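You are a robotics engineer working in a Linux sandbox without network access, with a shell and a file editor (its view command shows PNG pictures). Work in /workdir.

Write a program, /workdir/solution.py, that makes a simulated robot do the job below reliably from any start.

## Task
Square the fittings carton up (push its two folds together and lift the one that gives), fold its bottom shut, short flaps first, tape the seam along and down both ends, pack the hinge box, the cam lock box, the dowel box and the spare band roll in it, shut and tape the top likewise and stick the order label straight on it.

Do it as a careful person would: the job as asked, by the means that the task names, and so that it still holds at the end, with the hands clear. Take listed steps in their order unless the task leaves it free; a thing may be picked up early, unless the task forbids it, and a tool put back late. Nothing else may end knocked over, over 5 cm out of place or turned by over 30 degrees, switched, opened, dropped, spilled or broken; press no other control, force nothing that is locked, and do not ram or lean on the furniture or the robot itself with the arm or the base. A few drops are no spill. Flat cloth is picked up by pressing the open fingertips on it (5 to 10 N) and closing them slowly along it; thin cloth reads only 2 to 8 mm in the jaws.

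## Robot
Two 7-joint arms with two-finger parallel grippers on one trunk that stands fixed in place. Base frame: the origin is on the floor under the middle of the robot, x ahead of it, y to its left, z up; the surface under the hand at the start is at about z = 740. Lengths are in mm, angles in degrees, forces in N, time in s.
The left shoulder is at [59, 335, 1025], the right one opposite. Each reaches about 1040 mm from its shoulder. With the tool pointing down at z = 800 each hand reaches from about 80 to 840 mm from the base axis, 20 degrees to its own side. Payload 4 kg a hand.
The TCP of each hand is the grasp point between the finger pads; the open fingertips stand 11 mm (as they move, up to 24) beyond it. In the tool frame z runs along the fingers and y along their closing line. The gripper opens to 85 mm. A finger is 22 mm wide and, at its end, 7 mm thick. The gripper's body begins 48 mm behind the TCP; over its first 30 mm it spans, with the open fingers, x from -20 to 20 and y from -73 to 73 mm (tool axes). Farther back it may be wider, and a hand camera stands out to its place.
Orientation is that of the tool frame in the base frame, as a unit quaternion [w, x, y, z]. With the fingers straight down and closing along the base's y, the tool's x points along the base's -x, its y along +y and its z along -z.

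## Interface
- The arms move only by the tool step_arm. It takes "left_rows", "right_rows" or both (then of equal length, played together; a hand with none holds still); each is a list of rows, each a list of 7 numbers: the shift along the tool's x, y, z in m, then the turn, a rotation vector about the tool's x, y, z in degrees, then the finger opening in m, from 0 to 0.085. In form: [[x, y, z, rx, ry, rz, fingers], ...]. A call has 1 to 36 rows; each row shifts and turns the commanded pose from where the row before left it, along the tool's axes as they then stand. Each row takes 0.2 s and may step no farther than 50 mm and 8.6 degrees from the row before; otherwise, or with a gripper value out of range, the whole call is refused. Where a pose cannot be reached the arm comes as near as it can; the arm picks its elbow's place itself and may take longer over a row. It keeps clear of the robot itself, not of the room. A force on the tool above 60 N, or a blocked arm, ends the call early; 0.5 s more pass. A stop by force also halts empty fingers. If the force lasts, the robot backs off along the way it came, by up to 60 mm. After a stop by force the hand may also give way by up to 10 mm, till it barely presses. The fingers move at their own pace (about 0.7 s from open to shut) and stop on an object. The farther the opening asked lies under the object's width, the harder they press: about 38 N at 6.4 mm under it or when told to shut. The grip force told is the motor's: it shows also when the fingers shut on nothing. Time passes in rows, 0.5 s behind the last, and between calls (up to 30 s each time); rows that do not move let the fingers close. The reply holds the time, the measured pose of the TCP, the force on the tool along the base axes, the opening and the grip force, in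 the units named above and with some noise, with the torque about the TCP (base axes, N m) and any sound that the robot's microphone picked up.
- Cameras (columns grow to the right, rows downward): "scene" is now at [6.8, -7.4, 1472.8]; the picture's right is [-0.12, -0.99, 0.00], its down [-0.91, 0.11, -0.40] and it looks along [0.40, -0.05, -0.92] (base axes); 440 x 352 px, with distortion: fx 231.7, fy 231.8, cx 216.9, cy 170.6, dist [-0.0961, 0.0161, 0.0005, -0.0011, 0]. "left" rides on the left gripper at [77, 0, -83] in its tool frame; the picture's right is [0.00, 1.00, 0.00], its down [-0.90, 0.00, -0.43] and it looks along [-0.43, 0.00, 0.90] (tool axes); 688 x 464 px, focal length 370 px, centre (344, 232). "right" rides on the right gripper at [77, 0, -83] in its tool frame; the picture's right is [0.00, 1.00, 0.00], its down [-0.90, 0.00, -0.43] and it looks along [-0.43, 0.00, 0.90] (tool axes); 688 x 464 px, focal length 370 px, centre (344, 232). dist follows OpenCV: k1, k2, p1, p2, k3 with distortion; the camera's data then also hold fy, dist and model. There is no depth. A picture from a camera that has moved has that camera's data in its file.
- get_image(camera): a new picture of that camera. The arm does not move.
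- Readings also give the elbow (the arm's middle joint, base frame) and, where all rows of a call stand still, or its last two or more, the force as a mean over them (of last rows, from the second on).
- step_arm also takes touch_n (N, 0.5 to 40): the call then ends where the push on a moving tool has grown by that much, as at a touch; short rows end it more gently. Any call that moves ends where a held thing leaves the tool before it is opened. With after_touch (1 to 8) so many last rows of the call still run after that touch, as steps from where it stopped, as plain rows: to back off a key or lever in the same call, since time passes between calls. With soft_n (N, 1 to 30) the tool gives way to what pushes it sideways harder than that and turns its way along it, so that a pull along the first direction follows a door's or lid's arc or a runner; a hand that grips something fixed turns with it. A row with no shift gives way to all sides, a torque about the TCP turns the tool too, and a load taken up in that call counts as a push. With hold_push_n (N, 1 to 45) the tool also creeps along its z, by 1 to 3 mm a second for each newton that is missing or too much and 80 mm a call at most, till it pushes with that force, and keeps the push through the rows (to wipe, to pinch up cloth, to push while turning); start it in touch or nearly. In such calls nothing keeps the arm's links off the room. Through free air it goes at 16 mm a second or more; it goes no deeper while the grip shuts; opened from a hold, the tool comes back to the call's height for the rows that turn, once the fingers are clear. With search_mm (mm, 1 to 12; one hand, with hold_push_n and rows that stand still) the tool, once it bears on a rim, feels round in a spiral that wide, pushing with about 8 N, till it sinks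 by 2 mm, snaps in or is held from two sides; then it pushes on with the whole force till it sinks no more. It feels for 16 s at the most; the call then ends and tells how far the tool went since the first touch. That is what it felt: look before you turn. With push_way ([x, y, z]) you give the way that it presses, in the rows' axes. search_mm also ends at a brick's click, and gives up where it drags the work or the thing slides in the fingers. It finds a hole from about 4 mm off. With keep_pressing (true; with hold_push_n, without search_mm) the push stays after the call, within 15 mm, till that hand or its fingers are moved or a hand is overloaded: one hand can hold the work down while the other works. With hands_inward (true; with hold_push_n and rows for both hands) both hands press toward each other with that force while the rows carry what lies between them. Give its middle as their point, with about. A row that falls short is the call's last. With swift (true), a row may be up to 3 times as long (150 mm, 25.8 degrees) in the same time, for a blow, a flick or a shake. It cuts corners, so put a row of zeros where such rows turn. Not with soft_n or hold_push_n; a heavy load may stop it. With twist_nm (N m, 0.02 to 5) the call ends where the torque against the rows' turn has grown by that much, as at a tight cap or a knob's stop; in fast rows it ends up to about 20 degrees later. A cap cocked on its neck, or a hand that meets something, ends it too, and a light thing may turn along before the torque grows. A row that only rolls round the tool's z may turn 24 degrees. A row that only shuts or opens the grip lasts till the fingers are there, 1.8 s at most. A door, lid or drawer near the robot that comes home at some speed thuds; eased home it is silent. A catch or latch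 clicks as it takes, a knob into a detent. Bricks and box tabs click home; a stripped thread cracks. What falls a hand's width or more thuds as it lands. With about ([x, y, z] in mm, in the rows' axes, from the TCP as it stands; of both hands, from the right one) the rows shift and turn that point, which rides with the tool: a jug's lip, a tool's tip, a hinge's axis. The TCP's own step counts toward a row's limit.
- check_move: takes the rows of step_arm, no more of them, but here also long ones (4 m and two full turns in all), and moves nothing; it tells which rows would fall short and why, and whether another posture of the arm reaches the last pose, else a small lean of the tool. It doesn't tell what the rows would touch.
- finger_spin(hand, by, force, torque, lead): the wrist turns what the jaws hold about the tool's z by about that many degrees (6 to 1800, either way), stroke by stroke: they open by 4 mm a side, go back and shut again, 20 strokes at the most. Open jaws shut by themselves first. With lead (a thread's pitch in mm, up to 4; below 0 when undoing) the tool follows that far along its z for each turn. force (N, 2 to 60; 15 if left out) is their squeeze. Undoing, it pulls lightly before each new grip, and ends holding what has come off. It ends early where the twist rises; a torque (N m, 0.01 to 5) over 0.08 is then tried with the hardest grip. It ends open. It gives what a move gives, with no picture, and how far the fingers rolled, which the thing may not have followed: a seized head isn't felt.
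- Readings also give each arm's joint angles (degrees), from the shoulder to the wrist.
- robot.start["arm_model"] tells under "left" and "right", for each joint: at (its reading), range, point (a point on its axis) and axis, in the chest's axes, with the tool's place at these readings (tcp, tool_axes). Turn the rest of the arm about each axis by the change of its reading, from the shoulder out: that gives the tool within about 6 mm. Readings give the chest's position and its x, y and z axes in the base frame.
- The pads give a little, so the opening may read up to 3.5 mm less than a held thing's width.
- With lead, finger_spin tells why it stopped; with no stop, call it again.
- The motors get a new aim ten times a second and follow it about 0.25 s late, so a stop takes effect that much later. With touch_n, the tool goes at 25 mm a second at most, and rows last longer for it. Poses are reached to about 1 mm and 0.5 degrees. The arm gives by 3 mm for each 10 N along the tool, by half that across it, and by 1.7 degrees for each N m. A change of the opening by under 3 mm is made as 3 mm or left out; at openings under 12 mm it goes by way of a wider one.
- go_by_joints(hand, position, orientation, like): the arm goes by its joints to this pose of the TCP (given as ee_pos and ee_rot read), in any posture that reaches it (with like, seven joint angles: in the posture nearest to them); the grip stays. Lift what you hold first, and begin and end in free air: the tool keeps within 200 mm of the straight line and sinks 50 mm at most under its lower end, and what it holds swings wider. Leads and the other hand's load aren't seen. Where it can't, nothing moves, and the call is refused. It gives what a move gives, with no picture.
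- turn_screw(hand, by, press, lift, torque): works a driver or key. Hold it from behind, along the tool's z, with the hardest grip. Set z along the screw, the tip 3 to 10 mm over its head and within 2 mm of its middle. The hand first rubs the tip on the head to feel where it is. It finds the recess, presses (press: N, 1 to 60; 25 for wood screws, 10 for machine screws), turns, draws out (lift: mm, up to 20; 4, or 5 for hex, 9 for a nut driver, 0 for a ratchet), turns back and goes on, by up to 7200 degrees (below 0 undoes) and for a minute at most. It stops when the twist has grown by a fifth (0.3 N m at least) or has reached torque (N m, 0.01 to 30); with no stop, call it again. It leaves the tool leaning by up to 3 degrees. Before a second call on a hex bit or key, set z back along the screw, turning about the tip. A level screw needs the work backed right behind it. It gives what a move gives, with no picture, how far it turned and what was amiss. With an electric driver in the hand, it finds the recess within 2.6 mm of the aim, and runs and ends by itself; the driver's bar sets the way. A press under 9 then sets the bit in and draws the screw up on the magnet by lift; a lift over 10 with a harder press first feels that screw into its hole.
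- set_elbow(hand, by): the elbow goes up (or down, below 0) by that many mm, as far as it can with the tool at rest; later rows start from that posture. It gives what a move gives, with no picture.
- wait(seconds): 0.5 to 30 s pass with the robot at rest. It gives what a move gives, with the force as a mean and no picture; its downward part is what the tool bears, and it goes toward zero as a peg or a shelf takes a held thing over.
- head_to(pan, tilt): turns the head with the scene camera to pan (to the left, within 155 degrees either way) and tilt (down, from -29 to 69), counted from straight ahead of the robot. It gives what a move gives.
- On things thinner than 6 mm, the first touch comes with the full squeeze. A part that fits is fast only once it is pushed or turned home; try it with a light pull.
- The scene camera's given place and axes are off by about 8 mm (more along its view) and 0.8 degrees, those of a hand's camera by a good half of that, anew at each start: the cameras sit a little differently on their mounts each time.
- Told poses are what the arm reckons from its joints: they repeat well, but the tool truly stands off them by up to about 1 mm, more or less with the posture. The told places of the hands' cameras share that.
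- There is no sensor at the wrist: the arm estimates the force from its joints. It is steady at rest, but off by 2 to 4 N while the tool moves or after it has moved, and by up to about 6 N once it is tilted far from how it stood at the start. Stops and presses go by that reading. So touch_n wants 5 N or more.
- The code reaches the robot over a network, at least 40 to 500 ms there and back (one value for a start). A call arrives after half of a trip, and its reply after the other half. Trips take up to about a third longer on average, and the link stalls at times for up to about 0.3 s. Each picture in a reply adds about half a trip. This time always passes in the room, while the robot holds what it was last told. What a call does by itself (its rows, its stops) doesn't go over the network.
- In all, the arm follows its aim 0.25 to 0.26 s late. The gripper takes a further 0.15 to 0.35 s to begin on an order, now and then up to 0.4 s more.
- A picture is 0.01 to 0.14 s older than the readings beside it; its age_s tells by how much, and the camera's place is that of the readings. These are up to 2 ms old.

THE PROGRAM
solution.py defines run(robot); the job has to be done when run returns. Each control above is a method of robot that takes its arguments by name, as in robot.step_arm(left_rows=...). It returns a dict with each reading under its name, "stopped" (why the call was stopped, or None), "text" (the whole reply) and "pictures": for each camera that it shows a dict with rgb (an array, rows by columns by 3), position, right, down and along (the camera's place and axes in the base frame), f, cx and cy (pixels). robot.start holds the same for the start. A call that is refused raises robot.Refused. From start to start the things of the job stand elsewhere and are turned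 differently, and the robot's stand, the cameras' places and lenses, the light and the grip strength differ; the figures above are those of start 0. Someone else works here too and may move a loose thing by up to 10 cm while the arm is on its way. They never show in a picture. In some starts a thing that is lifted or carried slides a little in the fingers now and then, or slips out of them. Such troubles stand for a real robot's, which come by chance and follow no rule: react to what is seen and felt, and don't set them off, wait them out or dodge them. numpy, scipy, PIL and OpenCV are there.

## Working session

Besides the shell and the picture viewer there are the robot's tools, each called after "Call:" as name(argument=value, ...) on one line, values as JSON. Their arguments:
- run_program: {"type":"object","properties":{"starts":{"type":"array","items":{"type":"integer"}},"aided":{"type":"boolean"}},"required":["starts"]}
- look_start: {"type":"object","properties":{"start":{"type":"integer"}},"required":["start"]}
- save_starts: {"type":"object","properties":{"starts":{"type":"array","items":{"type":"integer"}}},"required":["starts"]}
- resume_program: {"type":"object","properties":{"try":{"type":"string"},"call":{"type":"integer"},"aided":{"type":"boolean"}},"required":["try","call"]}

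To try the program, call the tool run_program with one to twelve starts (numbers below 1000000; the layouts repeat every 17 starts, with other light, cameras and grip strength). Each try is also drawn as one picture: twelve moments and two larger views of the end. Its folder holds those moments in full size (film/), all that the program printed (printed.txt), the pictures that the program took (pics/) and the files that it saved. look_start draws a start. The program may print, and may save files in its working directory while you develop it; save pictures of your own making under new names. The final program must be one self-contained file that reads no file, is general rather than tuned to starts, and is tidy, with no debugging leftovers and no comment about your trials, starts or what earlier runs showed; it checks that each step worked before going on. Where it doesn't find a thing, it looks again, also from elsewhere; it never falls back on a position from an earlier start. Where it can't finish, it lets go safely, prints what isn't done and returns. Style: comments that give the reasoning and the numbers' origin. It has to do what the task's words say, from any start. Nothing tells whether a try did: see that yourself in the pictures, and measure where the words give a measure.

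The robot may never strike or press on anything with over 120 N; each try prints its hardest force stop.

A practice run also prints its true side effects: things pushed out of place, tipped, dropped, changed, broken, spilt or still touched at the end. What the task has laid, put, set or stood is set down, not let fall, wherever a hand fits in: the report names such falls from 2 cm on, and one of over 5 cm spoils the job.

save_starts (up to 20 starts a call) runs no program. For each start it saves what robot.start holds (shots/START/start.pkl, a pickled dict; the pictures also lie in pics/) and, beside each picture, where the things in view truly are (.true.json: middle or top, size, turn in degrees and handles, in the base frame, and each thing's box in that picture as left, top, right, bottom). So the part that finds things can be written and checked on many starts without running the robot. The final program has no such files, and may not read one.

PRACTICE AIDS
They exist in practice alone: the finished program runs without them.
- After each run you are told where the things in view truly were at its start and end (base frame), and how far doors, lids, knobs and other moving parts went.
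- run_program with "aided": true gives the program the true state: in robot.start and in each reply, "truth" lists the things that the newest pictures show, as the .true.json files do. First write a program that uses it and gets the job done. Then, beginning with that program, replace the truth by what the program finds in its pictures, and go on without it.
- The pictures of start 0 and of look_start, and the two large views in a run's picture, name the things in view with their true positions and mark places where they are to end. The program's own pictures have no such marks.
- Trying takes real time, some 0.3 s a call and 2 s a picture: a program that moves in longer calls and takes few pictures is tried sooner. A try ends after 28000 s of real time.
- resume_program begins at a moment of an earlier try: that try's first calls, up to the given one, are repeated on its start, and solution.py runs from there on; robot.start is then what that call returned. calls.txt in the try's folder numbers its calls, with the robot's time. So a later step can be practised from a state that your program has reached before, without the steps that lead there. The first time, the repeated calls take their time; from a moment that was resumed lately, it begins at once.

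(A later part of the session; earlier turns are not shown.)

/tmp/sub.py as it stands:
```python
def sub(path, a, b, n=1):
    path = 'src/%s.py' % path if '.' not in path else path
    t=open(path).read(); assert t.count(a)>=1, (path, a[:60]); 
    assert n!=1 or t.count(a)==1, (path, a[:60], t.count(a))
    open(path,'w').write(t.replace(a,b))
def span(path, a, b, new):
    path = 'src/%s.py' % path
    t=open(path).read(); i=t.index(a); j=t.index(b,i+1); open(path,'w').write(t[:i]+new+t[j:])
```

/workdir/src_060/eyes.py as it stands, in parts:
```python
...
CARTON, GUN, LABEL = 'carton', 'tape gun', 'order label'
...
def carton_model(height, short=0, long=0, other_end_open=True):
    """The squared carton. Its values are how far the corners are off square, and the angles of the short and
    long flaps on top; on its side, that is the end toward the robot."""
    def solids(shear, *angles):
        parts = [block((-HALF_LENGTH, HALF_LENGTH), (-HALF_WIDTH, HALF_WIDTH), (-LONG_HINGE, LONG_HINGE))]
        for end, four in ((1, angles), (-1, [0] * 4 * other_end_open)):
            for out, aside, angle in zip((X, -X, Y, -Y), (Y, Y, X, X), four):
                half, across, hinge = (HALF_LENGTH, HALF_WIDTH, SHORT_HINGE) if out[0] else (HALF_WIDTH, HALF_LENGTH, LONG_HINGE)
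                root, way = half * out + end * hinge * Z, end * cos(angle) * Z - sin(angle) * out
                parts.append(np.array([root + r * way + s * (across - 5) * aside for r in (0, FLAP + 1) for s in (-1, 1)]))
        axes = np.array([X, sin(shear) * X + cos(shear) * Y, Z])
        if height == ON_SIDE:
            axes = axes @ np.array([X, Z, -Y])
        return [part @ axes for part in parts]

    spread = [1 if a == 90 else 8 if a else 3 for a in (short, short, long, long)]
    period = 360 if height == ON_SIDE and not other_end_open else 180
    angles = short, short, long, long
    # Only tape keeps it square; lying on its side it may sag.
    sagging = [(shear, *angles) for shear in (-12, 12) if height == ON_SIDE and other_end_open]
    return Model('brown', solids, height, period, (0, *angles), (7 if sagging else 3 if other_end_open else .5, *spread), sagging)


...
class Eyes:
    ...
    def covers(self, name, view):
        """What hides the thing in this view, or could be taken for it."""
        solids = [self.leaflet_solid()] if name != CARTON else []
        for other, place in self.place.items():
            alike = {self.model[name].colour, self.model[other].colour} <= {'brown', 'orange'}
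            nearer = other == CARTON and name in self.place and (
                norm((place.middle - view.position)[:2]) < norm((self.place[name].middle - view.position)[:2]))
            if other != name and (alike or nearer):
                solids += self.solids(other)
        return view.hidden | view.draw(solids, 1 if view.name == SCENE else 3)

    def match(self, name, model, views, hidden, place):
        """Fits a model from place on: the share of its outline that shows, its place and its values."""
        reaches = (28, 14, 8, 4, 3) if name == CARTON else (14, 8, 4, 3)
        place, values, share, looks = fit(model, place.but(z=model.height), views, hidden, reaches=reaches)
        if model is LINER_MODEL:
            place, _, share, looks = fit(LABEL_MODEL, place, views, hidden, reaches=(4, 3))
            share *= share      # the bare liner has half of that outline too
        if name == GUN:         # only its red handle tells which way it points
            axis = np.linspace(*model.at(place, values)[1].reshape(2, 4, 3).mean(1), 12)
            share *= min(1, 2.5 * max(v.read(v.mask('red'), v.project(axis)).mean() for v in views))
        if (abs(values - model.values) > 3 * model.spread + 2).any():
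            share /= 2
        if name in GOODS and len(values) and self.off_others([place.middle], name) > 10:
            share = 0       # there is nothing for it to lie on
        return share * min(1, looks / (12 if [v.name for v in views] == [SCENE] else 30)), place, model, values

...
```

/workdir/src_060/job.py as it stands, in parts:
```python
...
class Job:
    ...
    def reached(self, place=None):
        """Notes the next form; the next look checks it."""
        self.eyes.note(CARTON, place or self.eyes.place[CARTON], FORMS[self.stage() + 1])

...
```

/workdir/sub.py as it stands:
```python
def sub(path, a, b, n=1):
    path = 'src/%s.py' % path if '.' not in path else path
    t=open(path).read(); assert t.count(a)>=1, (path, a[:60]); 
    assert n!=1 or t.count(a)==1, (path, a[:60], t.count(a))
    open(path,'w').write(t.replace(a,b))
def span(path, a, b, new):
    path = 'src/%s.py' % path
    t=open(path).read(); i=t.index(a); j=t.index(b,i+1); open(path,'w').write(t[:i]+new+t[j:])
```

```bash
cd /workdir && cat src/job.py
```

```text
# ---------------------------------------------------------------- where to work

TURNING = 160   # the carton needs this radius to swing or flip: 146 to its farthest corner


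def clearance(discs, points):
    """The least gap between discs on the table (x, y, radius) and points."""
    return (cdist(points[:, :2], discs[:, :2]) - discs[:, 2]).min()


def discs(places, radius):
    return np.array([(*place.middle[:2], radius) for place in places])


def work_spots(body, eyes):
    """Where to stand the carton: across for flips and packing, and more or less lengthwise for taping,
    whose way uses up most of the right arm's reach."""
    right, left = body.arm[RIGHT], body.arm[LEFT]
    fixed, goods = eyes.points(GUN, LABEL), [eyes.points(name) for name in GOODS]

    def space(x, y, front, back):
        """Goods can be moved, so they only count a little."""
        disc = vec(x, y, TURNING)[None]
        gap = min(x - eyes.front - front, eyes.to_leaflet(vec(x, y)) - back, clearance(disc, fixed))
        narrow = max(0, y + TURNING + 200 - eyes.left)      # the strip that is left for them
        return 3 * min(gap, 15) - 6 * sum(clearance(disc, points) < 0 for points in goods) - abs(y - 40) / 10 - narrow / 2

    def taping(x, y, yaw):
        boxes = [Place(x, y, z, yaw) for z in (ON_FLAPS, ON_BOTTOM)]
        p, R = gun_pose(boxes[0], -117, -9, LEAN)
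        off_left_arm = norm((p - 115 * R[:, 0] - left.shoulder)[:2]) - 90       # the end of the gun's handle
        return min(min(right.room(gun_pose(b, 150, DOWN, 0), gun_pose(b, 118, 15, 0), gun_pose(b, -117, -9, LEAN),
                                  gun_pose(b, -145, DOWN, 30)), left.room(beside_pose(b)), off_left_arm) for b in boxes)

    def strain(x, y, yaw):
        ways = [[gun_pose(Place(x, y, z, yaw), *point) for point in TAPE_WAY] for z in (ON_FLAPS, ON_BOTTOM)]
        return max(min((right.strain(q, way) for q in right.postures(way[0])), default=100) for way in ways)

    def turning(x, y):
        low = Place(x, y, ON_BOTTOM, -90)
        return min(Carry(body, low.but(z=ON_SIDE), low, True, True).margin,
                   left.room(pack_pose(low, 55, 0, 0, 200), pack_pose(low, 55, -25, -17, 68)) + 20)

    grid = [(x, y) for x in eyes.front + np.arange(100, 300, 12) for y in range(-80, 221, 20)]
    # The gun's roll stands out 205 behind the middle at the height of the leaflet's foot.
    spaces = sorted(((space(x, y, 125, 205), x, y) for x, y in grid), reverse=True)
    expect(spaces[0][0] > -120, 'there is no room to work')
    spots = sorted(((room + min(taping(x, y, yaw), 60) - abs(yaw + 10) / 2, x, y, yaw)
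                    for room, x, y in spaces[:110] for yaw in range(-25, 6, 5)), reverse=True)
    _, x, y, yaw = max(spots[:30:2], key=lambda spot: spot[0] - strain(*spot[1:]))
    spaces = sorted(((space(*spot, 95, TURNING) - norm(vec(x, y) - spot) / 10, *spot) for spot in grid), reverse=True)
    across = max(spaces[:70:2], key=lambda s: s[0] + turning(*s[1:]))[1:]
    return Place(*across, ON_FLAPS, -90), Place(x, y, ON_FLAPS, yaw)


def swept(start, goal):
    """Points on the flat carton's outline as it is first shifted and then turned from start to goal."""
    corners = sheet((-FOLD, FOLD), (-124.5, 124.5), (0, 0))
    outline = np.linspace(corners, corners[[1, 3, 0, 2]], 13)[:12].reshape(-1, 3)
    between = goal.but(yaw=start.yaw)
    places = [start.toward(between, f) for f in np.linspace(0, 1, 5)] + [between.toward(goal, f) for f in np.linspace(0, 1, 6)]
    return np.array([place.put(outline) for place in places])


def squaring_zone(flat, goal, across):
    """Where no goods may be while the flat carton is dragged to goal, squared up and flipped."""
    zone = [discs([Place(*goal.at(-FOLD - 20, ALONG), 0)], 42), discs([squared(goal), across], TURNING),
            discs([Place(*place.at(-165, -40), 0) for place in (squared(goal), across)], 60)]     # the left hand in flips
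    if goal is not flat:
        points = swept(flat, goal)[1:].reshape(-1, 3)
        zone.append(np.c_[points[:, :2], np.full(len(points), 8)])
    return np.vstack(zone)


def squaring_place(body, eyes, across):
    """Where to square the carton up: as it lies, or dragged to where fingers fit at its folds and it is in good reach."""
    flat = eyes.place[CARTON]
    fixed, goods = eyes.points(GUN, LABEL), [eyes.points(name)[::3] for name in GOODS]
    fixed_discs = np.c_[fixed[::2, :2], np.zeros(len(fixed[::2]))]

    def gaps(outline):
        return min(clearance(fixed_discs, outline), eyes.to_leaflet(outline).min())

    def merit(goal):
        left, right = fold_poses(goal)
        lying = squared(goal)
        needs = [hand_gap(right, fixed) - 6, clearance(discs([lying], TURNING), fixed),
                 eyes.to_leaflet(lying.middle) - TURNING, min(goal.at(u, -48)[0] for u in (-FOLD, FOLD)) - eyes.front - 20,
                 body.arm[LEFT].room(shifted(left, 65 * Z)) - 5, body.arm[RIGHT].room(shifted(right, 65 * Z)) - 5]
        return (5 * sum(min(need, 0) for need in needs) - norm((lying.middle - across.middle)[:2]) / 4
                - max(0, abs(goal.yaw + 90) - 12) * 4 - (goal is not flat) * (20 + norm(goal.middle - flat.middle) / 10))

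    def on_the_way(goal):
        outlines, zone = swept(flat, goal), squaring_zone(flat, goal, across)
        scrape = min(0, gaps(outlines.reshape(-1, 3)) - min(gaps(outlines[0]) - 1, 8))
        return 10 * scrape - 15 * sum(clearance(zone, points) < 0 for points in goods)

    goals = [Place(*flat.middle + (dx, dy, 0), yaw) for dx in range(-150, 76, 15) for dy in range(-120, 136, 15)
             for yaw in {np.clip(flat.yaw, -100, -80), -90}]
    return max([flat] + sorted(goals, key=merit)[-120:], key=lambda goal: merit(goal) + on_the_way(goal))


# ---------------------------------------------------------------- the job

MISHAPS = (Trouble, LookupError, ValueError, ArithmeticError, cv2.error)    # the others: from a scene that makes no sense


class Job:
    """The form that the carton is in tells which step comes next."""

    def __init__(self, robot):
        self.body = Body(robot)
        self.eyes = Eyes(self.body)
        self.surveyed = self.labelled = False
        self.across = self.spot = self.gun_home = self.label_way = None
        self.tape_good, self.checked, self.retaped = False, [], []
        self.maybe_inside, self.lost, self.flaws = [], [], []
        self.steps = [
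            ('square the carton up', self.square), ('stand it bottom up', self.flip),
            ('fold the short bottom flaps', self.short_flaps), ('fold the long bottom flaps', self.long_flaps),
            ('tape the bottom', self.tape), ('turn it over', self.turn_over), ('stand it upright', self.flip),
            ('pack it and fold the short top flaps', self.pack), ('fold the long top flaps', self.long_flaps),
            ('tape the top', self.tape), ('stick the label on', self.label)]

    def stage(self):
        return FORMS.index(self.eyes.model[CARTON])

    def reached(self, place=None):
        """Notes the next form; the next look checks it."""
        self.eyes.note(CARTON, place or self.eyes.place[CARTON], FORMS[self.stage() + 1])

    def loose_goods(self):
        return [name for name in GOODS if name in self.eyes.place]

    def work_zone(self):
        return discs([self.across, self.spot], TURNING)

    def clear(self, zone):
        """Sets aside the goods that lie in the zone, or that could not be picked up past the open carton."""
        body, eyes = self.body, self.eyes
        carton = np.vstack([dots(s) for s in FORMS[7].at(self.across.but(z=ON_BOTTOM))])
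        in_the_way = [name for name in self.loose_goods() if clearance(zone, eyes.points(name)) < 0
                      or self.stage() <= 7 and pick_poses(body, eyes, name, carton)[0] < 8]
        for name in sorted(in_the_way, key=lambda n: -pick_poses(body, eyes, n, eyes.others(n))[0]):
            park(body, eyes, RIGHT)
            take_good(body, eyes, name)
            set_aside(body, eyes, np.vstack([zone, discs([self.across], TURNING + 35)]))

    def square(self):
        body, eyes = self.body, self.eyes
        if not self.surveyed:
            survey(body, eyes)
            missing = find(body, eyes, GUN, LABEL, *GOODS)
            expect(not missing, 'not in sight: ' + ', '.join(missing))
            expect(look_over(body, eyes, GUN) > LIKELY, f'the {GUN} is not as expected')
            self.surveyed = True
        self.gun_home = eyes.place[GUN]
        self.across, self.spot = work_spots(body, eyes)
        flat = eyes.place[CARTON]
        goal = squaring_place(body, eyes, self.across)
        self.clear(np.vstack([squaring_zone(flat, goal, self.across), self.work_zone()]))
        if goal is not flat:
            drag(body, eyes, goal)
        square_up(body, eyes)
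        self.reached(squared(eyes.place[CARTON]))

    def flip(self):
        body, eyes, start = self.body, self.eyes, self.eyes.place[CARTON]
        # If it has tumbled so that its taped end is the near one, the flip stands it bottom up again.
        form = FORMS[5] if self.stage() == 6 and abs(wrap(start.yaw + 90)) > 90 else FORMS[self.stage() + 1]
        end = self.across.but(z=form.height)
        if Carry(body, start, end, True, True).margin < 15:
            swing(body, eyes, self.across)
        carry(body, eyes, end, flip=True)
        eyes.note(CARTON, end, form)

    def short_flaps(self):
        swing(self.body, self.eyes, self.across)
        fold_short_flaps(self.body, self.eyes)
        self.reached()

    def long_flaps(self):
        swing(self.body, self.eyes, self.spot)
        fold_long_flaps(self.body, self.eyes)
        self.reached()

    def tape(self, again=False):
        body, eyes = self.body, self.eyes
        swing(body, eyes, self.spot)
        box = hold_shut(body, eyes)
        take_gun(body, eyes)
        self.tape_good = False
        self.tape_good = tape_seam(body, eyes, box) or again        # over tape, the sounds tell nothing
        if not again:
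            self.reached()
        self.put_gun_down()
        self.fetch_gun()

    def check_tape(self):
        """Tapes the seam again, twice at most, if it did not sound right or shows bare card."""
        form = self.stage()
        while form not in self.checked:
            top, end = bare_seam(self.body, self.eyes)
            good = self.tape_good and top < .05 and end < .2
            if good or self.retaped.count(form) == 2:
                self.checked.append(form)
                self.flaws += ['the tape does not cover the whole seam'] * (not good)
            else:
                self.retaped.append(form)
                self.tape(again=True)

    def turn_over(self):
        self.check_tape()
        swing(self.body, self.eyes, self.across)
        self.flip()

    def make_way(self, gap):
        """Slides the carton off a thing that has landed beside it; gap tells the fingers' room from given obstacles."""
        body, eyes, box = self.body, self.eyes, self.eyes.place[CARTON]
        walls, others = eyes.points(CARTON)[1:], eyes.others(CARTON)[::3]

        def merit(shift):
            return min(gap(walls + shift), 10) + min(cdist((walls + shift)[::4], others).min(), 20) - norm(shift) / 30

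        shifts = [far * heading(way) for far in (50, 90, 130) for way in range(0, 360, 30)]
        shifts = [s for s in shifts if eyes.room(box.middle + s) > 85
                  and Carry(body, box, Place(*box.middle + s, box.yaw), abs(wrap(box.yaw, 180)) > 47, False).margin > 0]
        expect(shifts, 'there is no room to move the carton')
        swing(body, eyes, Place(*box.middle + max(shifts, key=merit), box.yaw))

    def make_room(self, name):
        """A good that slipped may have landed too near another or the carton for the fingers."""
        body, eyes = self.body, self.eyes

        def gap(obstacles):
            return pick_poses(body, eyes, name, obstacles)[0]

        if gap(eyes.others(name)) > 0:
            return
        neighbour = max([CARTON, *self.loose_goods()], key=lambda other: gap(eyes.others(name, other)) - 99 * (other == name))
        if neighbour == CARTON:
            self.make_way(gap)
            neighbour = name
        take_good(body, eyes, neighbour)
        set_aside(body, eyes, discs([self.across], TURNING + 35))
        swing(body, eyes, self.across)

    def put_gun_down(self):
        """Back in its place if the right hand holds it the right way up; else plate down on a free spot, to be taken anew."""
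        body, eyes = self.body, self.eyes
        hand = LEFT if body.carrying.get(LEFT) == GUN else RIGHT
        if body.grasp.quarter == 2:
            hand = hand_gun_over(body, eyes, hand)
        home = hand == RIGHT and body.grasp.quarter == 0 and body.arm[hand].room(body.grasp.laying(self.gun_home, 110)) > -10
        if lay_gun(body, eyes, hand, self.gun_home if home else free_gun_spot(body, eyes, hand)) and home:
            eyes.note(GUN, self.gun_home, GUN_MODEL)
            if eyes.look(GUN, hand) or look_over(body, eyes, GUN):
                return
            del eyes.place[GUN]
        park(body, eyes, hand)

    def fetch_gun(self):
        """Brings a gun that has fallen back to its place. Where it can't be gripped, it is dragged first."""
        body, eyes = self.body, self.eyes
        for _ in range(6):
            if GUN in eyes.place and eyes.model[GUN] is GUN_MODEL:
                return
            find_fallen_gun(body, eyes)
            if pick_gun_up(body, eyes):
                self.put_gun_down()
            else:
                drag_gun(body, eyes)
        raise Trouble('the tape gun is not back in its place')

    def locate(self, *names):
        """Finds these things anew. A good that shows inside the open carton is packed; so is one that slipped over it
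        and does not show outside. Returns those that are not found."""
        eyes = self.eyes
        missing = find(self.body, eyes, *names)
        for name in set(names) & set(GOODS):
            inside = name in self.maybe_inside if name in missing else self.stage() == 7 and self.over_carton(eyes.place[name].middle, 0)
            self.lost = [other for other in self.lost if other != name] + [name] * (name in missing and not inside)
            if inside or name in missing:
                eyes.place.pop(name, None)
        return missing

    def over_carton(self, point, margin):
        box = self.eyes.place[CARTON]
        return abs((point - box.middle) @ box.u) < HALF_LENGTH + margin and abs((point - box.middle) @ box.w) < HALF_WIDTH + margin

    def pack_loose_goods(self):
        body, eyes = self.body, self.eyes
        for name in self.loose_goods():
            self.make_room(name)
            body.fly(right=watch_pose(body, eyes.place[CARTON]))
            take_good(body, eyes, name)
            try:
                put_good(body, eyes)
            except Slipped:
                if self.over_carton(body.pose(LEFT)[0], 60):
                    self.maybe_inside.append(name)
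                raise

    def pack(self):
        swing(self.body, self.eyes, self.across)
        self.pack_loose_goods()
        if self.lost:       # they may have been hidden by the others
            self.locate(*self.lost)
            self.pack_loose_goods()
        self.short_flaps()

    def label(self):
        body, eyes = self.body, self.eyes
        if LEFT not in body.carrying and (self.label_way is None or not find_label(body, eyes)):
            self.check_tape()
            swing(body, eyes, label_spot(body, eyes.place[CARTON].facing(0), -70))
            self.label_way = take_label(body, eyes)
        if LEFT in body.carrying:
            stick_label(body, eyes, self.label_way)
            park(body, eyes, LEFT)
        label = find_label(body, eyes)
        expect(label, 'the label is not on the carton')
        press_label(body, label)
        self.labelled = True
        self.flaws += ['the label is not straight'] * bool(abs(wrap(label.yaw - eyes.place[CARTON].yaw, 180)) > 8)

    def let_go(self):
        """Backs both hands off whatever they touch, lays down the gun or a good, and parks."""
        body, eyes = self.body, self.eyes
        body.aim = {h: (*body.pose(h), body.aim[h][2] if h in body.carrying else body.opening(h)) for h in HANDS}
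        for h in sorted(HANDS, key=lambda h: -body.aim[h][0][2]):
            if h not in body.carrying and body.opening(h) < 30 and body.now[h + '_grip_force'] > 8:
                body.grip(h, body.opening(h) + 12)
            p, R, _ = body.aim[h]
            back = p - 35 * R[:, 2] * (h not in body.carrying)
            up = max(0, 1060 + 120 * (body.carrying.get(h) == GUN) - p[2])
            with suppress(FellShort):
                body.move(mm=20, **{h: [(back, R), body.arm[h].within_reach((back + up * Z, R))]})
        park(body, eyes, LEFT)
        if GUN in body.carrying.values():
            self.put_gun_down()
        park(body, eyes, RIGHT)
        if body.carrying.get(LEFT) in GOODS:
            set_aside(body, eyes, self.work_zone())

    def take_stock(self):
        """Finds out how things stand: the last step may have failed, or done its work all the same."""
        eyes, stage = self.eyes, self.stage()
        if not self.surveyed:
            return
        # Each step begins with a look, so it either has not begun or started from the right form.
        begun = eyes.confirmed.get(CARTON) is FORMS[stage]
        packing = stage == 7 and self.loose_goods()
        eyes.stances[CARTON] = FORMS[stage:stage + 2 - bool(packing)] if begun else FORMS[stage - 1:stage + 1]
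        gun = [GUN] * (GUN in eyes.place and eyes.model[GUN] is GUN_MODEL)
        missing = self.locate(CARTON, *gun, *self.loose_goods(), *[LABEL] * (self.label_way is None))
        expect(CARTON not in missing, 'the carton is in none of the forms that it should have')
        if GUN in missing:
            del eyes.place[GUN]
        self.fetch_gun()

    def run(self):
        failures = dict.fromkeys(range(len(FORMS)), 0)
        sound = True
        while not self.labelled:
            stage = self.stage()
            try:
                if not sound:
                    self.let_go()
                    self.take_stock()
                    sound, stage = True, self.stage()
                self.steps[stage][1]()
            except MISHAPS as trouble:
                print(f'Trying to {self.steps[stage][0]}: {trouble}.')
                sound = False
                failures[stage] += 1
                if failures[stage] > 5:
                    break
        try:
            self.let_go()
        except MISHAPS as trouble:
            print(f'Clearing the hands: {trouble}.')
        undone = [] if self.labelled else [name for name, _ in self.steps[self.stage():]]
        undone += self.flaws + [f'the {name} was dropped and not found again' for name in self.lost]
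        print('Not done: ' + '; '.join(undone) + '.' if undone else 'The carton is packed, taped and labelled.')


def run(robot):
    Job(robot).run()
```

```bash
cd /workdir && cat > ed.py <<'EOF'
from sub import *
sub('eyes', '''    spread = [1 if a == 90 else 8 if a else 3 for a in (short, short, long, long)]
''', '''    spread = [1 if a == 90 else 8 if a > 60 else 4 if a else 3 for a in (short, short, long, long)]
''')
sub('eyes', '''        if (abs(values - model.values) > 3 * model.spread + 2).any():
            share /= 2
''', '''        # A fit counts the less, the farther it has strained the model beyond its spread.
        share *= math.exp(-(np.maximum((abs(values - model.values) - 2) / model.spread - 1, 0) ** 2).sum() / 8)
''')
sub('eyes', '''            alike = {self.model[name].colour, self.model[other].colour} <= {'brown', 'orange'}
''', '''            alike = self.model[name].colour in ('brown', 'orange') and self.model[other].colour in ('brown', 'orange', 'yellow')
''')
sub('job', '''        if not again:
            self.reached()
''', '''        if not again:
            self.reached()
        if self.tape_good:      # the sounds tell that it is shut better than a picture does
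            eyes.confirmed[CARTON] = eyes.model[CARTON]
''')
EOF
python3 ed.py; ls t*.py; head -40 t17.py; ls runs | tail -15
```

```text
t1.py
t10.py
t11.py
t12.py
t13.py
t14.py
t15.py
t16.py
t17.py
t2.py
t3.py
t4.py
t5.py
t6.py
t9.py
from t16 import *
out={}
for n,d in DS.items():
    b,e,v=first_scene(d); _,o=setup(d[5:],n); e.find_table(v); e.error[SCENE][:]=o.error[SCENE]; e.find_table(v)
    out.setdefault(n%17,[]).append('%d: %d %d|%d %d %d'%(n,e.front-o.front,e.right-o.right,*(np.mean(e.leaflet,0)-np.mean(o.leaflet,0)),e.leaflet[1][0]-e.leaflet[0][0]-o.leaflet[1][0]+o.leaflet[0][0]))
print('   '.join('  '.join(out[k]) for k in sorted(out)))
059_start48
059_start49
059_start50
061_start35
061_start51
061_start52
061_start54
061_start55
061_start56
061_start57
061_start60
061_start66
061_start68
061_start69
061_start76
```

```bash
cd /workdir && sed -n 1,330p src/skills.py
```

```text
# ---------------------------------------------------------------- looking about

def park(body, eyes, *hands):
    """Up and out to the hand's own side, with the camera to the front."""
    middle = (eyes.left + eyes.right) / 4
    body.fly(**{h: (vec(500, middle + SIDE[h] * 360, 1080), frame(leaning(X, 20), X)) for h in hands})


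def views_from(body, eyes, **poses):
    with suppress(FellShort):       # a picture tells from where it was taken
        body.fly(**{h: body.arm[h].within_reach(pose) for h, pose in poses.items()})
    return [eyes.view(h) for h in poses]


def vantages(body, eyes):
    """Views down on the table, from one pair of places after another."""
    for ahead, aside in ((230, 370), (200, 170), (370, 280), (90, 280)):
        eye = {h: vec(eyes.front + ahead, (eyes.left + eyes.right) / 2 + SIDE[h] * aside, TABLE + 450)
               for h in HANDS if h not in body.carrying}
        yield views_from(body, eyes, **{h: eye_pose(e, e - Z - SIDE[h] * .15 * Y, X) for h, e in eye.items()}) + [eyes.view(SCENE)]


def find(body, eyes, *names):
    """Looks for these things all over the table. Returns those that are not found."""
    for views in vantages(body, eyes):
        names = [name for name in names if eyes.see(name, views) < LIKELY]
        if not names:
            break
    return [name for name in names if name not in eyes.place or look_over(body, eyes, name) < (LIKELY if name in GOODS else SEEN)]


def look_over(body, eyes, name):
    """A look from straight above with the nearer hand, which tells a thing's turn best."""
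    point = eyes.place[name].middle
    hand = LEFT if point[1] > 60 else RIGHT
    return eyes.see(name, views_from(body, eyes, **{hand: eye_pose(point + 380 * Z, point, X)}))


def approach(body, eyes, name, hover, *cameras, close=None):
    """Someone may move a thing while the arm is on its way. So this flies to the poses that hover gives for its place
    and looks; if there is close, it goes on to those poses and looks again. Returns the place."""
    doubted = False
    for _ in range(4):
        before = eyes.place[name]
        body.fly(**hover(before))
        expect(eyes.look(name, *cameras), f'the {name} is not as expected')
        place, back = eyes.place[name], dict(body.aim)
        if place.near(before, 20, 10):
            if not close:
                return place
            poses = close(place)
            body.move(mm=25, **poses)
            if doubted or eyes.unmoved(name, *cameras):
                return place
            doubted = True
            body.move(**{h: back[h] for h in poses})
    raise Trouble(f'the {name} does not stay in its place')


def survey(body, eyes):
    """Finds the table and the flat carton, and with the carton the errors of the cameras."""
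    body.call('head_to', pan=0, tilt=52)
    body.shift(left=50 * Z, right=50 * Z)
    park(body, eyes, *HANDS)
    scene = eyes.view(SCENE)
    eyes.find_table(scene)
    expect(eyes.see(CARTON, [scene]) or not find(body, eyes, CARTON), 'the carton is not in sight')
    middle = eyes.place[CARTON].middle
    # Two views a hand, rolled a quarter turn apart, tell a camera's shift from its turn.
    views = views_from(body, eyes, **{h: eye_pose(middle + (-30, 130 * s, 440), middle + (-30, 100 * s, 0), X)
                                      for h, s in SIDE.items()})
    views += views_from(body, eyes, **{h: eye_pose(middle + (-100, 260 * s, 380), middle + (0, 60 * s, 0), s * Y)
                                       for h, s in SIDE.items()})
    expect(eyes.calibrate([scene, *views]), 'the views of the carton do not agree')
    eyes.find_table(scene)


# ---------------------------------------------------------------- squaring the carton up

ALONG = -30     # where the fingers meet the folds: toward the robot, but wholly on the walls
SLIDE = 70      # the carton slides this far to the right as it rises, away from the goods


def drag_poses(flat, gap):
    """Shut fingertips on top of the flat carton; its left side lies a little lower."""
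    return {h: by_tip(flat.at(-115 * s, ALONG + 10, gap + 11 - 1.5 * s), frame(leaning(flat.w, 15), flat.w))
            for h, s in SIDE.items()}


def drag(body, eyes, goal):
    """Shifts the flat carton, and turns it once it is clear of its neighbours."""
    def hover(flat):
        return {h: [body.arm[h].within_reach(drag_poses(flat, 200)[h]), drag_poses(flat, 0)[h]] for h in HANDS}

    flat = approach(body, eyes, CARTON, hover, *HANDS, SCENE, close=lambda flat: drag_poses(flat, 55))
    body.feel(**drag_poses(flat, 12))
    body.move(mm=5, rest=2, **drag_poses(flat, -7))
    way = [drag_poses(goal.but(yaw=yaw), -7) for yaw in np.linspace(flat.yaw, goal.yaw, 5)]
    body.move(mm=10, deg=4, **{h: [poses[h] for poses in way] for h in HANDS})
    body.move(mm=20, **drag_poses(goal, 40))
    body.shift(left=100 * Z, right=100 * Z)
    eyes.note(CARTON, goal)


def fold_poses(flat):
    """Shut fingertips at the two folds. Flat finger faces would lock both layers in dead centre,
    so they lean, and a corner meets the lower layer on the left and the upper one on the right."""
    return (by_tip(flat.at(-203, ALONG, 2), frame(leaning(flat.u, 10), flat.w)),
            by_tip(flat.at(202, ALONG, 8), frame(leaning(-flat.u, 10), flat.w)))


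def squared(flat):
    """Where the carton lies once it is square: its lower wall has not moved but for the slide."""
    return Place(*flat.at(SLIDE - 76)[:2], ON_SIDE, flat.yaw)


def square_up(body, eyes):
    """Squeezes the folds and lifts the right one on its arc."""
    def hover(flat):
        left, right = fold_poses(flat)
        return {LEFT: [body.arm[LEFT].within_reach(shifted(left, 200 * Z)), left],
                RIGHT: [body.arm[RIGHT].within_reach(shifted(right, 200 * Z)), right, shifted(right, 140 * Z - 150 * flat.u)]}

    def close(flat):
        expect(min(hand_gap(pose, eyes.others(CARTON)) for pose in fold_poses(flat)) > -2, 'there is no room at the folds')
        return {h: shifted(pose, 65 * Z) for h, pose in zip(HANDS, fold_poses(flat))}

    flat = approach(body, eyes, CARTON, hover, *HANDS, SCENE, close=close)
    u, (left, right) = flat.u, fold_poses(flat)
    body.feel(left=shifted(left, 4 * Z), right=shifted(right, 4 * Z))
    body.move(left=left, right=right)
    body.shift(left=28 * u, right=-28 * u, mm=3, rest=2)
    tips = {h: body.pose(h)[0] + body.aim[h][1][:, 2] * tip_length(0) for h in HANDS}
    expect(abs((tips[RIGHT] - tips[LEFT]) @ u - 381) < 9, 'the fingers did not meet the folds')
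    hub = tips[RIGHT] - 150 * (cos(2) * u + sin(2) * Z)

    def poses(angle):
        press = np.interp(angle, [10, 30, 50, 80], [16, 4, 2, 1])       # the squeeze fades as the fold gives
        short = np.interp(angle, [45, 80], [0, 5])                      # the finger rolls onto the corner
        lean = np.interp(angle, [20, 85], [10, 33])                     # clear of the rising left wall
        slide = np.interp(angle, [30, 85], [0, SLIDE]) * u
        roll = 7 * ((cos(10) - cos(lean)) * u + (sin(lean) - sin(10)) * Z)
        diagonal = unit((220 + 150 * cos(angle)) * u + 150 * sin(angle) * Z)
        arc = (150 - short) * (cos(angle) * u + sin(angle) * Z)
        tip = hub + slide + arc - press * diagonal
        tilt = next((t for t in range(0, 31) if body.arm[RIGHT].room(by_tip(tip, turned(u, t) @ right[1])) > 25), 30)
        return (by_tip(tips[LEFT] + slide + press * u + roll, frame(leaning(u, lean), flat.w)),
                by_tip(tip + 10 * sin(tilt) * Z, turned(u, tilt) @ right[1]))

    way = [poses(a) for a in (10, 20, 30, 45, 60, 75, 85)]
    body.move(left=[p[0] for p in way], right=[p[1] for p in way], mm=8)
    body.shift(left=-25 * u + 30 * Z)
    body.shift(left=-50 * u + 170 * Z)
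    crease_corners(body, squared(flat))


def crease_corners(body, box):
    """The corners spring back by 43 degrees, so they are creased that far past square. A finger on top does it:
    a push from the side would only slide the carton. The right hand keeps it up until that finger is there."""
    def on_top(angle, gap):
        top = box.at(-45 + 150 * cos(angle), ALONG / 2, HALF_WIDTH + 150 * (sin(angle) - 1) + 2 + gap)
        return by_tip(top, frame(leaning(box.u, 15), box.w))

    body.move(left=on_top(90, 40), rest=0)
    body.move(left=on_top(90, -4), mm=6, rest=2)
    expect(body.lag(LEFT)[2] > 1.5, 'the carton has not risen')
    body.shift(right=15 * Z + 6 * box.u, mm=5, rest=0)
    body.shift(right=60 * Z + 90 * box.u)
    body.move(left=[on_top(angle, -5) for angle in range(95, 136, 5)] + [on_top(135, -8)], mm=8)
    body.wait(CREASE_TIME - 2)
    body.move(left=[on_top(angle, 0) for angle in (135, 127, 118, 109, 100, 92)] + [on_top(92, 15)], mm=8)
    body.shift(left=70 * Z - 90 * box.u)


# ---------------------------------------------------------------- carrying the carton

SPREAD = 60     # of the fingertips that hold the carton: both stay on its 96 mm wall


def wall_pose(hand, place, half, tilt, inner):
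    """Fingertips on the wall that lies half from the middle, along u for the right hand and against it for the left.

    The hand leans out to clear wall and flaps, more so with its camera on the inner side, and is swung about u by tilt."""
    out, (lean, side) = -SIDE[hand] * place.u, (48, -1) if inner else (33, 1)
    down = turned(place.u, tilt) @ -Z
    R = frame(cos(lean) * down - sin(lean) * out, side * out)
    return by_tip(place.middle + half * out + 10 * side * R[:, 0], R, SPREAD)


class Carry:
    """A way for the carton between both hands, by its ends or its long walls.

    A flip lifts it and turns its near side up; otherwise it slides on the table."""

    def __init__(self, body, start, end, by_ends, flip, inner=()):
        self.arm, self.half = body.arm, HALF_LENGTH if by_ends else HALF_WIDTH
        change = wrap(end.yaw - start.yaw, 180)
        self.start = start = start.but(yaw=start.yaw + (0 if by_ends else 90)).facing(-90)     # u to the right hand
        self.end = end = end.but(yaw=start.yaw + change)
        turn = 90 if flip else 0
        way = [(start.toward(end, f), turn * f) for f in np.linspace(0, 1, 5)]
        if flip:    # the farthest corner is 146 from the middle
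            way = [(start, 0)] + [(p.but(z=TABLE + 165), t) for p, t in way] + [(end.but(z=end.middle[2] - 1), turn)]
        higher = 18 if end.middle[2] < ON_SIDE else 0       # on its bottom it is so low that the hands would meet things
        self.way = [(Place(*p.middle + turned(p.u, turn - t) @ Z * higher, p.yaw), t) for p, t in way]
        # On its side the carton stays square only between fingertips that lie one over the other.
        tilts = range(30, 76, 5) if flip else (-35, 35, 45) if start.middle[2] == ON_SIDE else range(-30, 31, 10)
        self.inner, self.tilt, self.margin = dict(inner), {}, 60
        for h, arm in body.arm.items():
            # The wrist's roll ends where the camera points at the shoulder.
            self.inner.setdefault(h, any(unit((arm.shoulder - p.middle)[:2]) @ p.u[:2] * -SIDE[h] > cos(30) for p, _ in way))
            rooms = {tilt: arm.room(*[wall_pose(h, p, self.half, tilt - t, self.inner[h]) for p, t in self.way[:2] + self.way[-2:]])
                     for tilt in tilts}
            self.tilt[h] = max(rooms, key=lambda tilt: min(rooms[tilt], 60) - abs(tilt - turn * .6) / 3)
            self.margin = min(self.margin, rooms[self.tilt[h]])

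    def poses(self, gap, part=slice(None)):
        return {h: [wall_pose(h, p, self.half + gap, self.tilt[h] - t, self.inner[h]) for p, t in self.way[part]] for h in HANDS}

    def off(self, place, height, wish):
        """Poses well out from the walls and their flaps, tilted as near to each hand's wish as the arm reaches."""
        poses = {}
        for h, arm in self.arm.items():
            options = [wall_pose(h, place.but(z=height), self.half + 48, wish[h] + change, self.inner[h])
                       for change in sorted(range(-60, 61, 10), key=abs)]
            poses[h] = arm.within_reach(max(options, key=lambda pose: min(arm.room(pose), 10)))
        return poses

    def above(self, place):
        return self.off(place, max(place.middle[2] + 175, TABLE + 245), dict.fromkeys(HANDS, 15))

    def beside(self, index):
        place, turn = self.way[index]
        return self.off(place, place.middle[2] + 70, {h: self.tilt[h] - turn for h in HANDS})


def carry(body, eyes, end, by_ends=True, flip=False):
    """Squeezes the carton between both hands and brings it to end."""
    def hover(place):
        plan = Carry(body, place, end, by_ends, flip)
        inner.update(plan.inner)        # the wrists are then set for that
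        return {h: [pose, plan.beside(0)[h]] + plan.poses(0)[h] for h, pose in plan.above(plan.start).items()}

    def squeeze(place):
        """Each hand aims 7 mm into the wall, which takes some 10 N."""
        return (body.lag(RIGHT) - body.lag(LEFT)) @ place.u

    inner = {}
    plan = Carry(body, approach(body, eyes, CARTON, hover, *HANDS, SCENE), end, by_ends, flip, inner)
    first, last = slice(1), slice(-1, None)
    body.feel(**{h: [pose] + plan.poses(22, first)[h] for h, pose in plan.beside(0).items()})
    # From this near only the head sees it whole.
    expect(not (eyes.look(CARTON, SCENE) and not eyes.place[CARTON].near(plan.start.but(yaw=eyes.place[CARTON].yaw), 22, 1)),
           'the carton has been moved')
    # The push spreads the fingers. They open as it comes, or the robot takes it for a grip and stops when that fades.
    body.move(mm=5, rest=0, **{h: (*poses[0][:2], SPREAD - 4) for h, poses in plan.poses(-5, first).items()})
    body.move(mm=5, rest=3, **plan.poses(-7, first))
    expect(7 < squeeze(plan.start) < 22, 'the carton is not between the hands')
    body.move(mm=15, deg=5, rest=2, **plan.poses(-7, slice(1, None)))
    held = squeeze(plan.end)
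    body.move(mm=8, **plan.poses(22, last))
    body.move(**{h: [plan.beside(-1)[h], pose] for h, pose in plan.above(plan.end).items()})
    expect(held > 5, 'the carton slipped out of the hands')


def swing(body, eyes, goal):
    """Slides and yaws the standing carton: by its ends while they point more to the sides, else by its long walls."""
    while not eyes.place[CARTON].near(goal, 25, 7):
        start = eyes.place[CARTON].facing(0)
        end = goal.but(z=start.middle[2]).facing(start.yaw)
        for change in (-133, -47, 47, 133):
            if min(start.yaw, end.yaw) + 8 < change < max(start.yaw, end.yaw) - 8:
                end = start.toward(end, (change - start.yaw) / (end.yaw - start.yaw))
        carry(body, eyes, end, abs(wrap((start.yaw + end.yaw) / 2, 180)) > 47)
        eyes.note(CARTON, end)


# ---------------------------------------------------------------- folding the flaps

CREASE_TIME = 10        # a crease held this long springs back by 40 %; longer gains nothing


def flap_pose(hinge, inward, angle, R, radius, gap=0):
    """Fingertips on the outer face of a flap that is folded inward by angle."""
    along, face = cos(angle) * Z + sin(angle) * inward, sin(angle) * Z - cos(angle) * inward
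    corner = 10.5 * abs(R[:, 0] @ face) + 6.5 * abs(R[:, 1] @ face)
    return by_tip(hinge + radius * along + (2.5 + corner + gap) * face, R)


def fold_short_flaps(body, eyes):
    """Folds both at once, as one alone would push the carton away. Creased to 130 degrees,
    just short of the goods, they come to rest near 78."""
    def pose(box, hand, angle, gap=0):
        inward = SIDE[hand] * box.facing(-90).u
        hinge = box.at(z=SHORT_HINGE) - (HALF_LENGTH - 1.5) * inward
        return flap_pose(hinge, inward, angle, frame(leaning(inward, 15), -inward), 55, gap)

    def hover(box):
        return {h: [body.arm[h].within_reach(shifted(pose(box, h, 0, 35), 100 * Z)), pose(box, h, 130)] for h in HANDS}

    box = approach(body, eyes, CARTON, hover, *HANDS, SCENE).facing(-90)
    body.feel(**{h: pose(box, h, 0, 18) for h in HANDS})
    body.move(mm=8, **{h: [pose(box, h, a) for a in range(0, 91, 15)] for h in HANDS})
    stopped = body.move(mm=5, touch=20, **{h: [pose(box, h, a) for a in (105, 118, 130)] for h in HANDS})
    body.wait(CREASE_TIME)
    body.move(mm=8, **{h: [pose(box, h, a) for a in (115, 100, 85, 62)[2 * stopped:]] for h in HANDS})
    body.shift(**{h: 90 * Z - SIDE[h] * 70 * box.u for h in HANDS})


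def fold_long_flaps(body, eyes):
    """A long flap jams on the short ones unless these lie flat, so the left hand holds them down
    for the right flap, which then holds them for the left one."""
    def hinge(box, hand):
        return box.at(-70, SIDE[hand] * (HALF_WIDTH - 1.5), LONG_HINGE)

    def on_edge(box, angle, gap=0):
        """Pressing on the flap's edge pins the light carton, where a push on its face would slide it."""
        w, press = box.w, np.interp(angle, [10, 35], [4.5, 1.5]) - gap
        point = (FLAP - press) * (cos(angle) * Z + sin(angle) * w) + 1.5 * (sin(angle) * Z - cos(angle) * w)
        return by_tip(hinge(box, RIGHT) + point, frame(leaning(w, np.interp(angle, [15, 45], [20, 40])), -w))

    def on_face(box, hand, angle, lean, radius, gap=0):
        inward = -SIDE[hand] * box.w
        return flap_pose(hinge(box, hand), inward, angle, frame(leaning(inward, lean), -box.w), radius, gap)

    def holding(box, height=0):
        return by_tip(box.at(0, 30, LONG_HINGE - 6 + height), frame(leaning(-box.w, 10), -box.w), 85)
```

```bash
cd /workdir && cat src/dbg.py && cat t15.py | head -60 && cat ends.py
```

```text
# ---------------------------------------------------------------- debug layer
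import sys, time, traceback, pickle
LOG = open('log.txt', 'w')
def log(*a):
    print(*[np.round(x, 1) if isinstance(x, (np.ndarray, float)) else x for x in a], file=LOG, flush=True)
TRUTH = {}
def ts(b):
    t = b.now.get('truth', [])
    if isinstance(t, dict): t = t['things']
    t = {x['name'].replace('fittings carton ', '').replace('fittings ', ''): x for x in t}
    TRUTH.clear(); TRUTH.update(t); c = t.get('carton')
    if not t: return ''
    o = '%d,%d,%d y%d t%d ' % (*c['centre'], c['yaw'], c['tilt']) if c else ''
    g = lambda n: '%d' % t[n]['now'] if n in t else '.'
    o += 'W ' + ' '.join(g(w + ' wall') for w in ('left', 'right', 'back'))
    for e in ('bottom', 'top'):
        o += ' ' + e[0].upper() + ' ' + ' '.join(g('%s %s flap' % (w, e)) for w in ('left', 'right', 'front', 'back'))
    return o
_call = Body.call
Body.force = lambda self, hand: vec(*self.now[hand + '_wrist_force'])
NCALL = [0]
F = lambda v: '[' + ' '.join('%.0f' % x for x in v) + ']'
def _where(depth=2):
    fr = sys._getframe(depth)
    while fr.f_code.co_name in ('move', 'shift', 'grip', 'fly', 'wait', '<lambda>', 'feel', 'approach', 'views_from', 'view', 'look', '<listcomp>', 'press', 'park'): fr = fr.f_back
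    return '%s:%d' % (fr.f_code.co_name, fr.f_lineno)
def _dbg_call(self, name, **kw):
    try:
        r = _call(self, name, **kw)
    except Refusal as e:
        log('REFUSED', _where(), str(e)[:300]); raise
    except Slipped as e:
        NCALL[0] += 1; log(NCALL[0], _where(), 'SLIPPED', self.now['stopped']); raise
    NCALL[0] += 1
    t = ts(self)
    if name != 'get_image':
        hs = [h for h in HANDS if h + '_rows' in kw or kw.get('hand') == h]
        log(NCALL[0], _where(), 'J' * (name == 'go_by_joints'), *['%s%s e%s F%s g%.0f/%.0f' % (h[0], F(self.pose(h)[0]), F(self.lag(h)), F(self.force(h)), self.opening(h), self.now[h + '_grip_force']) for h in hs],
            '|', t, *re.findall('heard:(.*)', r['text']), 'STOP ' + r['stopped'][:130] if r['stopped'] else '', '#', 't%d' % self.now['time_s'], *[F(self.joints(h)) for h in hs])
    return r
Body.call = _dbg_call
def _true_place(name):
    t = TRUTH.get({GUN: 'red tape gun'}.get(name, name))
    if not t: return None
    p = Place(*t['centre'], t['yaw'])
    if name == GUN: return Place(*p.at(-39, -18.4), p.yaw)
    if name == LABEL: return p.but(yaw=p.yaw + 90)
    if name == CARTON: return Place(*TRUTH['inside']['top'], p.yaw) if 'inside' in TRUTH else None
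    return p
def _overlay(tag, views, solids):
    ims = []
    for v in views:
        im = np.ascontiguousarray(np.clip(v.rgb * 140, 0, 255).astype(np.uint8)[..., ::-1])
        im[v.hidden > 0] = im[v.hidden > 0] * .8
        for s in solids:
            if v.local(s)[:, 2].min() > 5:
                cv2.polylines(im, [cv2.convexHull(np.int32(v.project(s) * 8))], True, (0, 255, 0), 1, cv2.LINE_AA, 3)
        ims.append(cv2.resize(im, (im.shape[1] * 464 // im.shape[0], 464)))
    cv2.imwrite('o%03d_%s.jpg' % (NCALL[0], tag), np.hstack(ims), [cv2.IMWRITE_JPEG_QUALITY, 80])
_see, _match, SHARES = Eyes.see, Eyes.match, []
def _dbg_match(self, *a):
    r = _match(self, *a); SHARES.append(r[0]); return r
def _dbg_see(self, name, views):
    SHARES.clear(); t0 = time.process_time(); last = self.place.get(name)
    ok = _see(self, name, views)
    p, t = self.place.get(name), _true_place(name)
    log('  see', name[:6], ok, '+'.join(v.name[0] for v in views), 'sh', F(100 * vec(*SHARES))[:40], *(['%s y%.1f' % (F(p.middle), p.yaw), 'form %d' % FORMS.index(self.model[name]) if name == CARTON else '', F(self.values[name]) if self.values[name] is not None and len(self.values[name]) else ''] if p else []),
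        'moved %s %.0f' % (F((p.middle - last.middle)[:2]), wrap(p.yaw - last.yaw, 180)) if last else '',
        'err %s %.1f' % (F((p.middle - t.middle)[:2]), wrap(p.yaw - t.yaw, 180)) if p and t else '', 'cpu %.1f' % (time.process_time() - t0))
    if name == CARTON or not ok or len(views) < 3:
        _overlay(name[:3] + ('' if ok else '_NO'), views, self.solids(name) if p else [])
    return ok
Eyes.see, Eyes.match = _dbg_see, _dbg_match
_fit = fit
def fit(model, place, views, hidden, *a, **k):
    r = _fit(model, place, views, hidden, *a, **k)
    who = sys._getframe(1).f_code.co_name
    if who in ('<listcomp>', 'slide', 'find_label', 'calibrate'):
        log('  fit', who, F(r[0].middle), r[0].yaw, r[1], r[2] * 100, r[3]); _overlay('fit', views, model.at(r[0], r[1]))
    return r
def _wrap(name):
    f = globals()[name]
    def g(*a, **k):
        r = f(*a, **k)
        log('  ->', name, *[(F(x.middle) + ' y%.0f' % x.yaw) if isinstance(x, Place) else x for x in (r if isinstance(r, tuple) else [r])]); return r
    globals()[name] = g
for _n in ('tape_seam', 'bare_seam', 'find_label', 'free_gun_spot', 'pick_gun_up', 'work_spots', 'squaring_place', 'gun_slide', 'label_spot'): _wrap(_n)
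_print = print
def _stage_print(*a, **k):
    _print(*a, **k)
    if 'file' not in k:
        _print('!!', *a, file=LOG, flush=True)
        if sys.exc_info()[1] and not isinstance(sys.exc_info()[1], Trouble): _print('!! BUG', traceback.format_exc(), file=LOG, flush=True)
print = _stage_print
_gs = gun_slide
def gun_slide(eyes):
    hand = RIGHT; r = _gs(eyes); eyes.body.call('get_image', camera=SCENE) if TRUTH else 0; t = TRUTH.get('red tape gun')
    if t and t.get('handles'):
        p, R = eyes.body.pose(hand); c, h = (vec(*t['centre']) - p) @ R, (vec(*t['handles'][0]) - p) @ R
        log('  true gun: dx %.1f' % (c[0] - 39), 'z at centre %.1f' % (c[2] - 8), 'turn %.1f' % -math.degrees((c[2] - h[2]) / 93))
    return r
def _flat(x):
    if isinstance(x, Place): return ('P', *x.middle.tolist(), float(x.yaw))
    if isinstance(x, np.ndarray): return ('A', x.tolist())
    if isinstance(x, dict): return {k: _flat(v) for k, v in x.items()}
    if isinstance(x, (list, tuple)): return type(x)(_flat(v) for v in x)
    return x.item() if isinstance(x, np.generic) else x
def _unflat(x):
    if isinstance(x, tuple) and x and x[0] == 'P': return Place(*x[1:])
    if isinstance(x, tuple) and x and x[0] == 'A': return np.array(x[1])
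    if isinstance(x, dict): return {k: _unflat(v) for k, v in x.items()}
    if isinstance(x, (list, tuple)): return type(x)(_unflat(v) for v in x)
    return x
_sfg = Eyes.see_fallen_gun
def _dbg_sfg(self, views, near):
    SHARES.clear(); t0 = time.process_time(); ok = _sfg(self, views, near); t = TRUTH.get('red tape gun')
    log('  fallen', ok, 'near', F(near), 'sh', F(100 * vec(*sorted(SHARES)[::-1][:5])), *([F(self.place[GUN].middle), 'y%.0f' % wrap(self.place[GUN].yaw), F(self.model[GUN].values)] if ok else []),
        'true %s y%d t%s' % (F(t['centre']), t['yaw'], t.get('tilt')) if t else '', 'cpu %.1f' % (time.process_time() - t0))
    _overlay('fal' + ('' if ok else '_NO'), views, self.solids(GUN) if ok else [])
    return ok
Eyes.see_fallen_gun = _dbg_sfg
_lg = lift_gun
def lift_gun(body, eyes, hand, grasp):
    log('  lift', hand, grasp.quarter, grasp.pitch); _lg(body, eyes, hand, grasp)
def dump(job):
    e, b = job.eyes, job.body
    ids = {n: (FORMS.index(m) if n == CARTON else 0 if n == GUN else e.stances[n].index(m)) for n, m in e.model.items()}
    open('state%d.txt' % NCALL[0], 'w').write(repr(_flat(dict(job={k: v for k, v in vars(job).items() if k not in ('body', 'eyes', 'steps')}, ids=ids,
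                     eyes={k: v for k, v in vars(e).items() if k not in ('body', 'stances', 'model', 'confirmed')},
                     aim=b.aim, carrying=b.carrying, width=b.width, wall=b.arm[RIGHT].wall, call=NCALL[0]))))
STATE = None
def restore(job):
    s, e, b = _unflat(STATE), job.eyes, job.body
    vars(job).update(s['job']); vars(e).update(s['eyes']); NCALL[0] = s['call']
    for n, k in s['ids'].items(): e.model[n] = FORMS[k] if n == CARTON else e.stances[n][k]
    b.grasp = USUAL
    b.width = s.get('width', {h: b.opening(h) for h in s['carrying']}); e.level = e.level * np.ones(3)
    e.stances[CARTON] = [e.model[CARTON]]; e.confirmed = dict(e.model)
    b.carrying, b.arm[RIGHT].wall = s['carrying'], s['wall']
    b.aim = {h: (*b.pose(h), s['aim'][h][2]) for h in HANDS}
def run(robot):
    job = Job(robot)
    if STATE: restore(job)
    def logged(name, f):
        def g():
            log('==', job.stage(), name, 'call', NCALL[0]); dump(job); f()
        return g
    job.steps = [(n, logged(n, f)) for n, f in job.steps]
    try:
        job.run()
    except Exception:
        log(traceback.format_exc()); raise
    finally:
        log('table', job.eyes.front, job.eyes.right, job.eyes.left, job.eyes.leaflet, {k: np.round(v, 1).tolist() for k, v in job.eyes.error.items()})
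from t9 import *
exec(open('src/skills.py').read())
from multiprocessing import Pool
solids=[(ROLL - HANDLE_AXIS * Z - USUAL.point) @ USUAL.axes]
def one(n):
    run=f'058_start{n}'; b,e=setup(run,n); L=open(f'runs/{run}/log.txt').read()
    T=[(float(a),float(c)) for a,c in re.findall(r'true gun: dx (\S+) z at centre \S+ turn (\S+)',L)]
    fs=sorted(glob.glob(f'runs/{run}/pics/*_right.png'),key=lambda f:int(f.split('/')[-1].split('_')[0])); put(b,fs[1]); mk(e,fs[1]); out=[]
    for f in fs:
        im=load(f)['rgb'].astype(float); c=im[40:120,160:280].mean((0,1)); d=im[20:60,20:60].mean((0,1))
        if not (c[0]>2*c[1] and im[150:200,150:300,0].mean()>2*im[150:200,150:300,1].mean()): continue
        put(b,f,22); v=mk(e,f); p,R=b.pose(RIGHT); v.hidden=v.draw([p+s@R.T for s in hand_parts(22)],10); row=[]
        for sy in (.001,.3,2):
            m=Model('orange',lambda dx,dz,t,dy:[p+(s@turned(Y,t).T+(dx,dy,dz))@R.T for s in solids],0,360,(0,0,0,0),(6,.1,8,sy),[(0,0,12,0),(0,0,-12,0)])
            _,val,sh,lk=fit(m,Place(0,0,0,0),[v],[v.hidden],(),(14,8,4,3,2),(1e-3,)*3); row+=[val[0],val[2],sh*100,val[3]]
        out.append([p[2]<790]+row)
    if len(out)!=len(T): return n,len(out),len(T),None
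    err=[]
    for o,t in zip(out,T):
        r=np.reshape(o[1:],(3,4))
        if o[0]: lev=r.copy(); t0=t
        else: err.append(np.c_[r[:,0]-lev[:,0]-t[0]+t0[0], r[:,1]-lev[:,1]-t[1]+t0[1], r[:,2], r[:,3]])
    return n,len(out),len(T),np.array(err)
np.set_printoptions(precision=1,suppress=True,linewidth=170)
R=Pool(4).map(one,(17,18,20,21,22,23,24,25,32,33))
for n,a,c,err in R:
    print(n,a,c,*([] if err is None else ['dx',abs(err[:,:,0]).max(0),'turn',abs(err[:,:,1]).max(0),'share',err[:,:,2].min(0),'dy',err[:,2,3].mean().round(1)]))
#!/usr/bin/env python3
# ends.py RUN : per start, the last right picture (label) and the two bare_seam pictures
import sys,glob,re,json
import numpy as np
from PIL import Image, ImageDraw
tiles=[]
for d in sorted(glob.glob(f'runs/{sys.argv[1]}_start*')):
    key=lambda f:int(f.split('/')[-1].split('_')[0])
    r=sorted(glob.glob(d+'/pics/*_right.png'),key=key)[-1]
    seams=[]
    for f in sorted(glob.glob(d+'/pics/*_left.png'),key=key):
        j=json.load(open(f[:-3]+'json')); a=j.get('along') or j.get('forward')
        if abs(a[2]+.884)<.006 and a[0]>.3: seams.append((round(j['position'][2]>1095),f))
    last={k:f for k,f in seams}
    col=Image.new('RGB',(130,450))
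    for k,f in enumerate([last.get(1),last.get(0)]):
        if f: col.paste(Image.open(f).crop((60,80,500,384)).rotate(-90 if 0 else 90,expand=True).resize((130,150)),(0,150*k))
    col.paste(Image.open(r).crop((204,72,484,392)).resize((130,150)),(0,300))
    ImageDraw.Draw(col).text((2,2),d.split('start')[1],fill=(255,255,0)); tiles.append(np.array(col))
Image.fromarray(np.hstack(tiles)).save('v/a.png')
```

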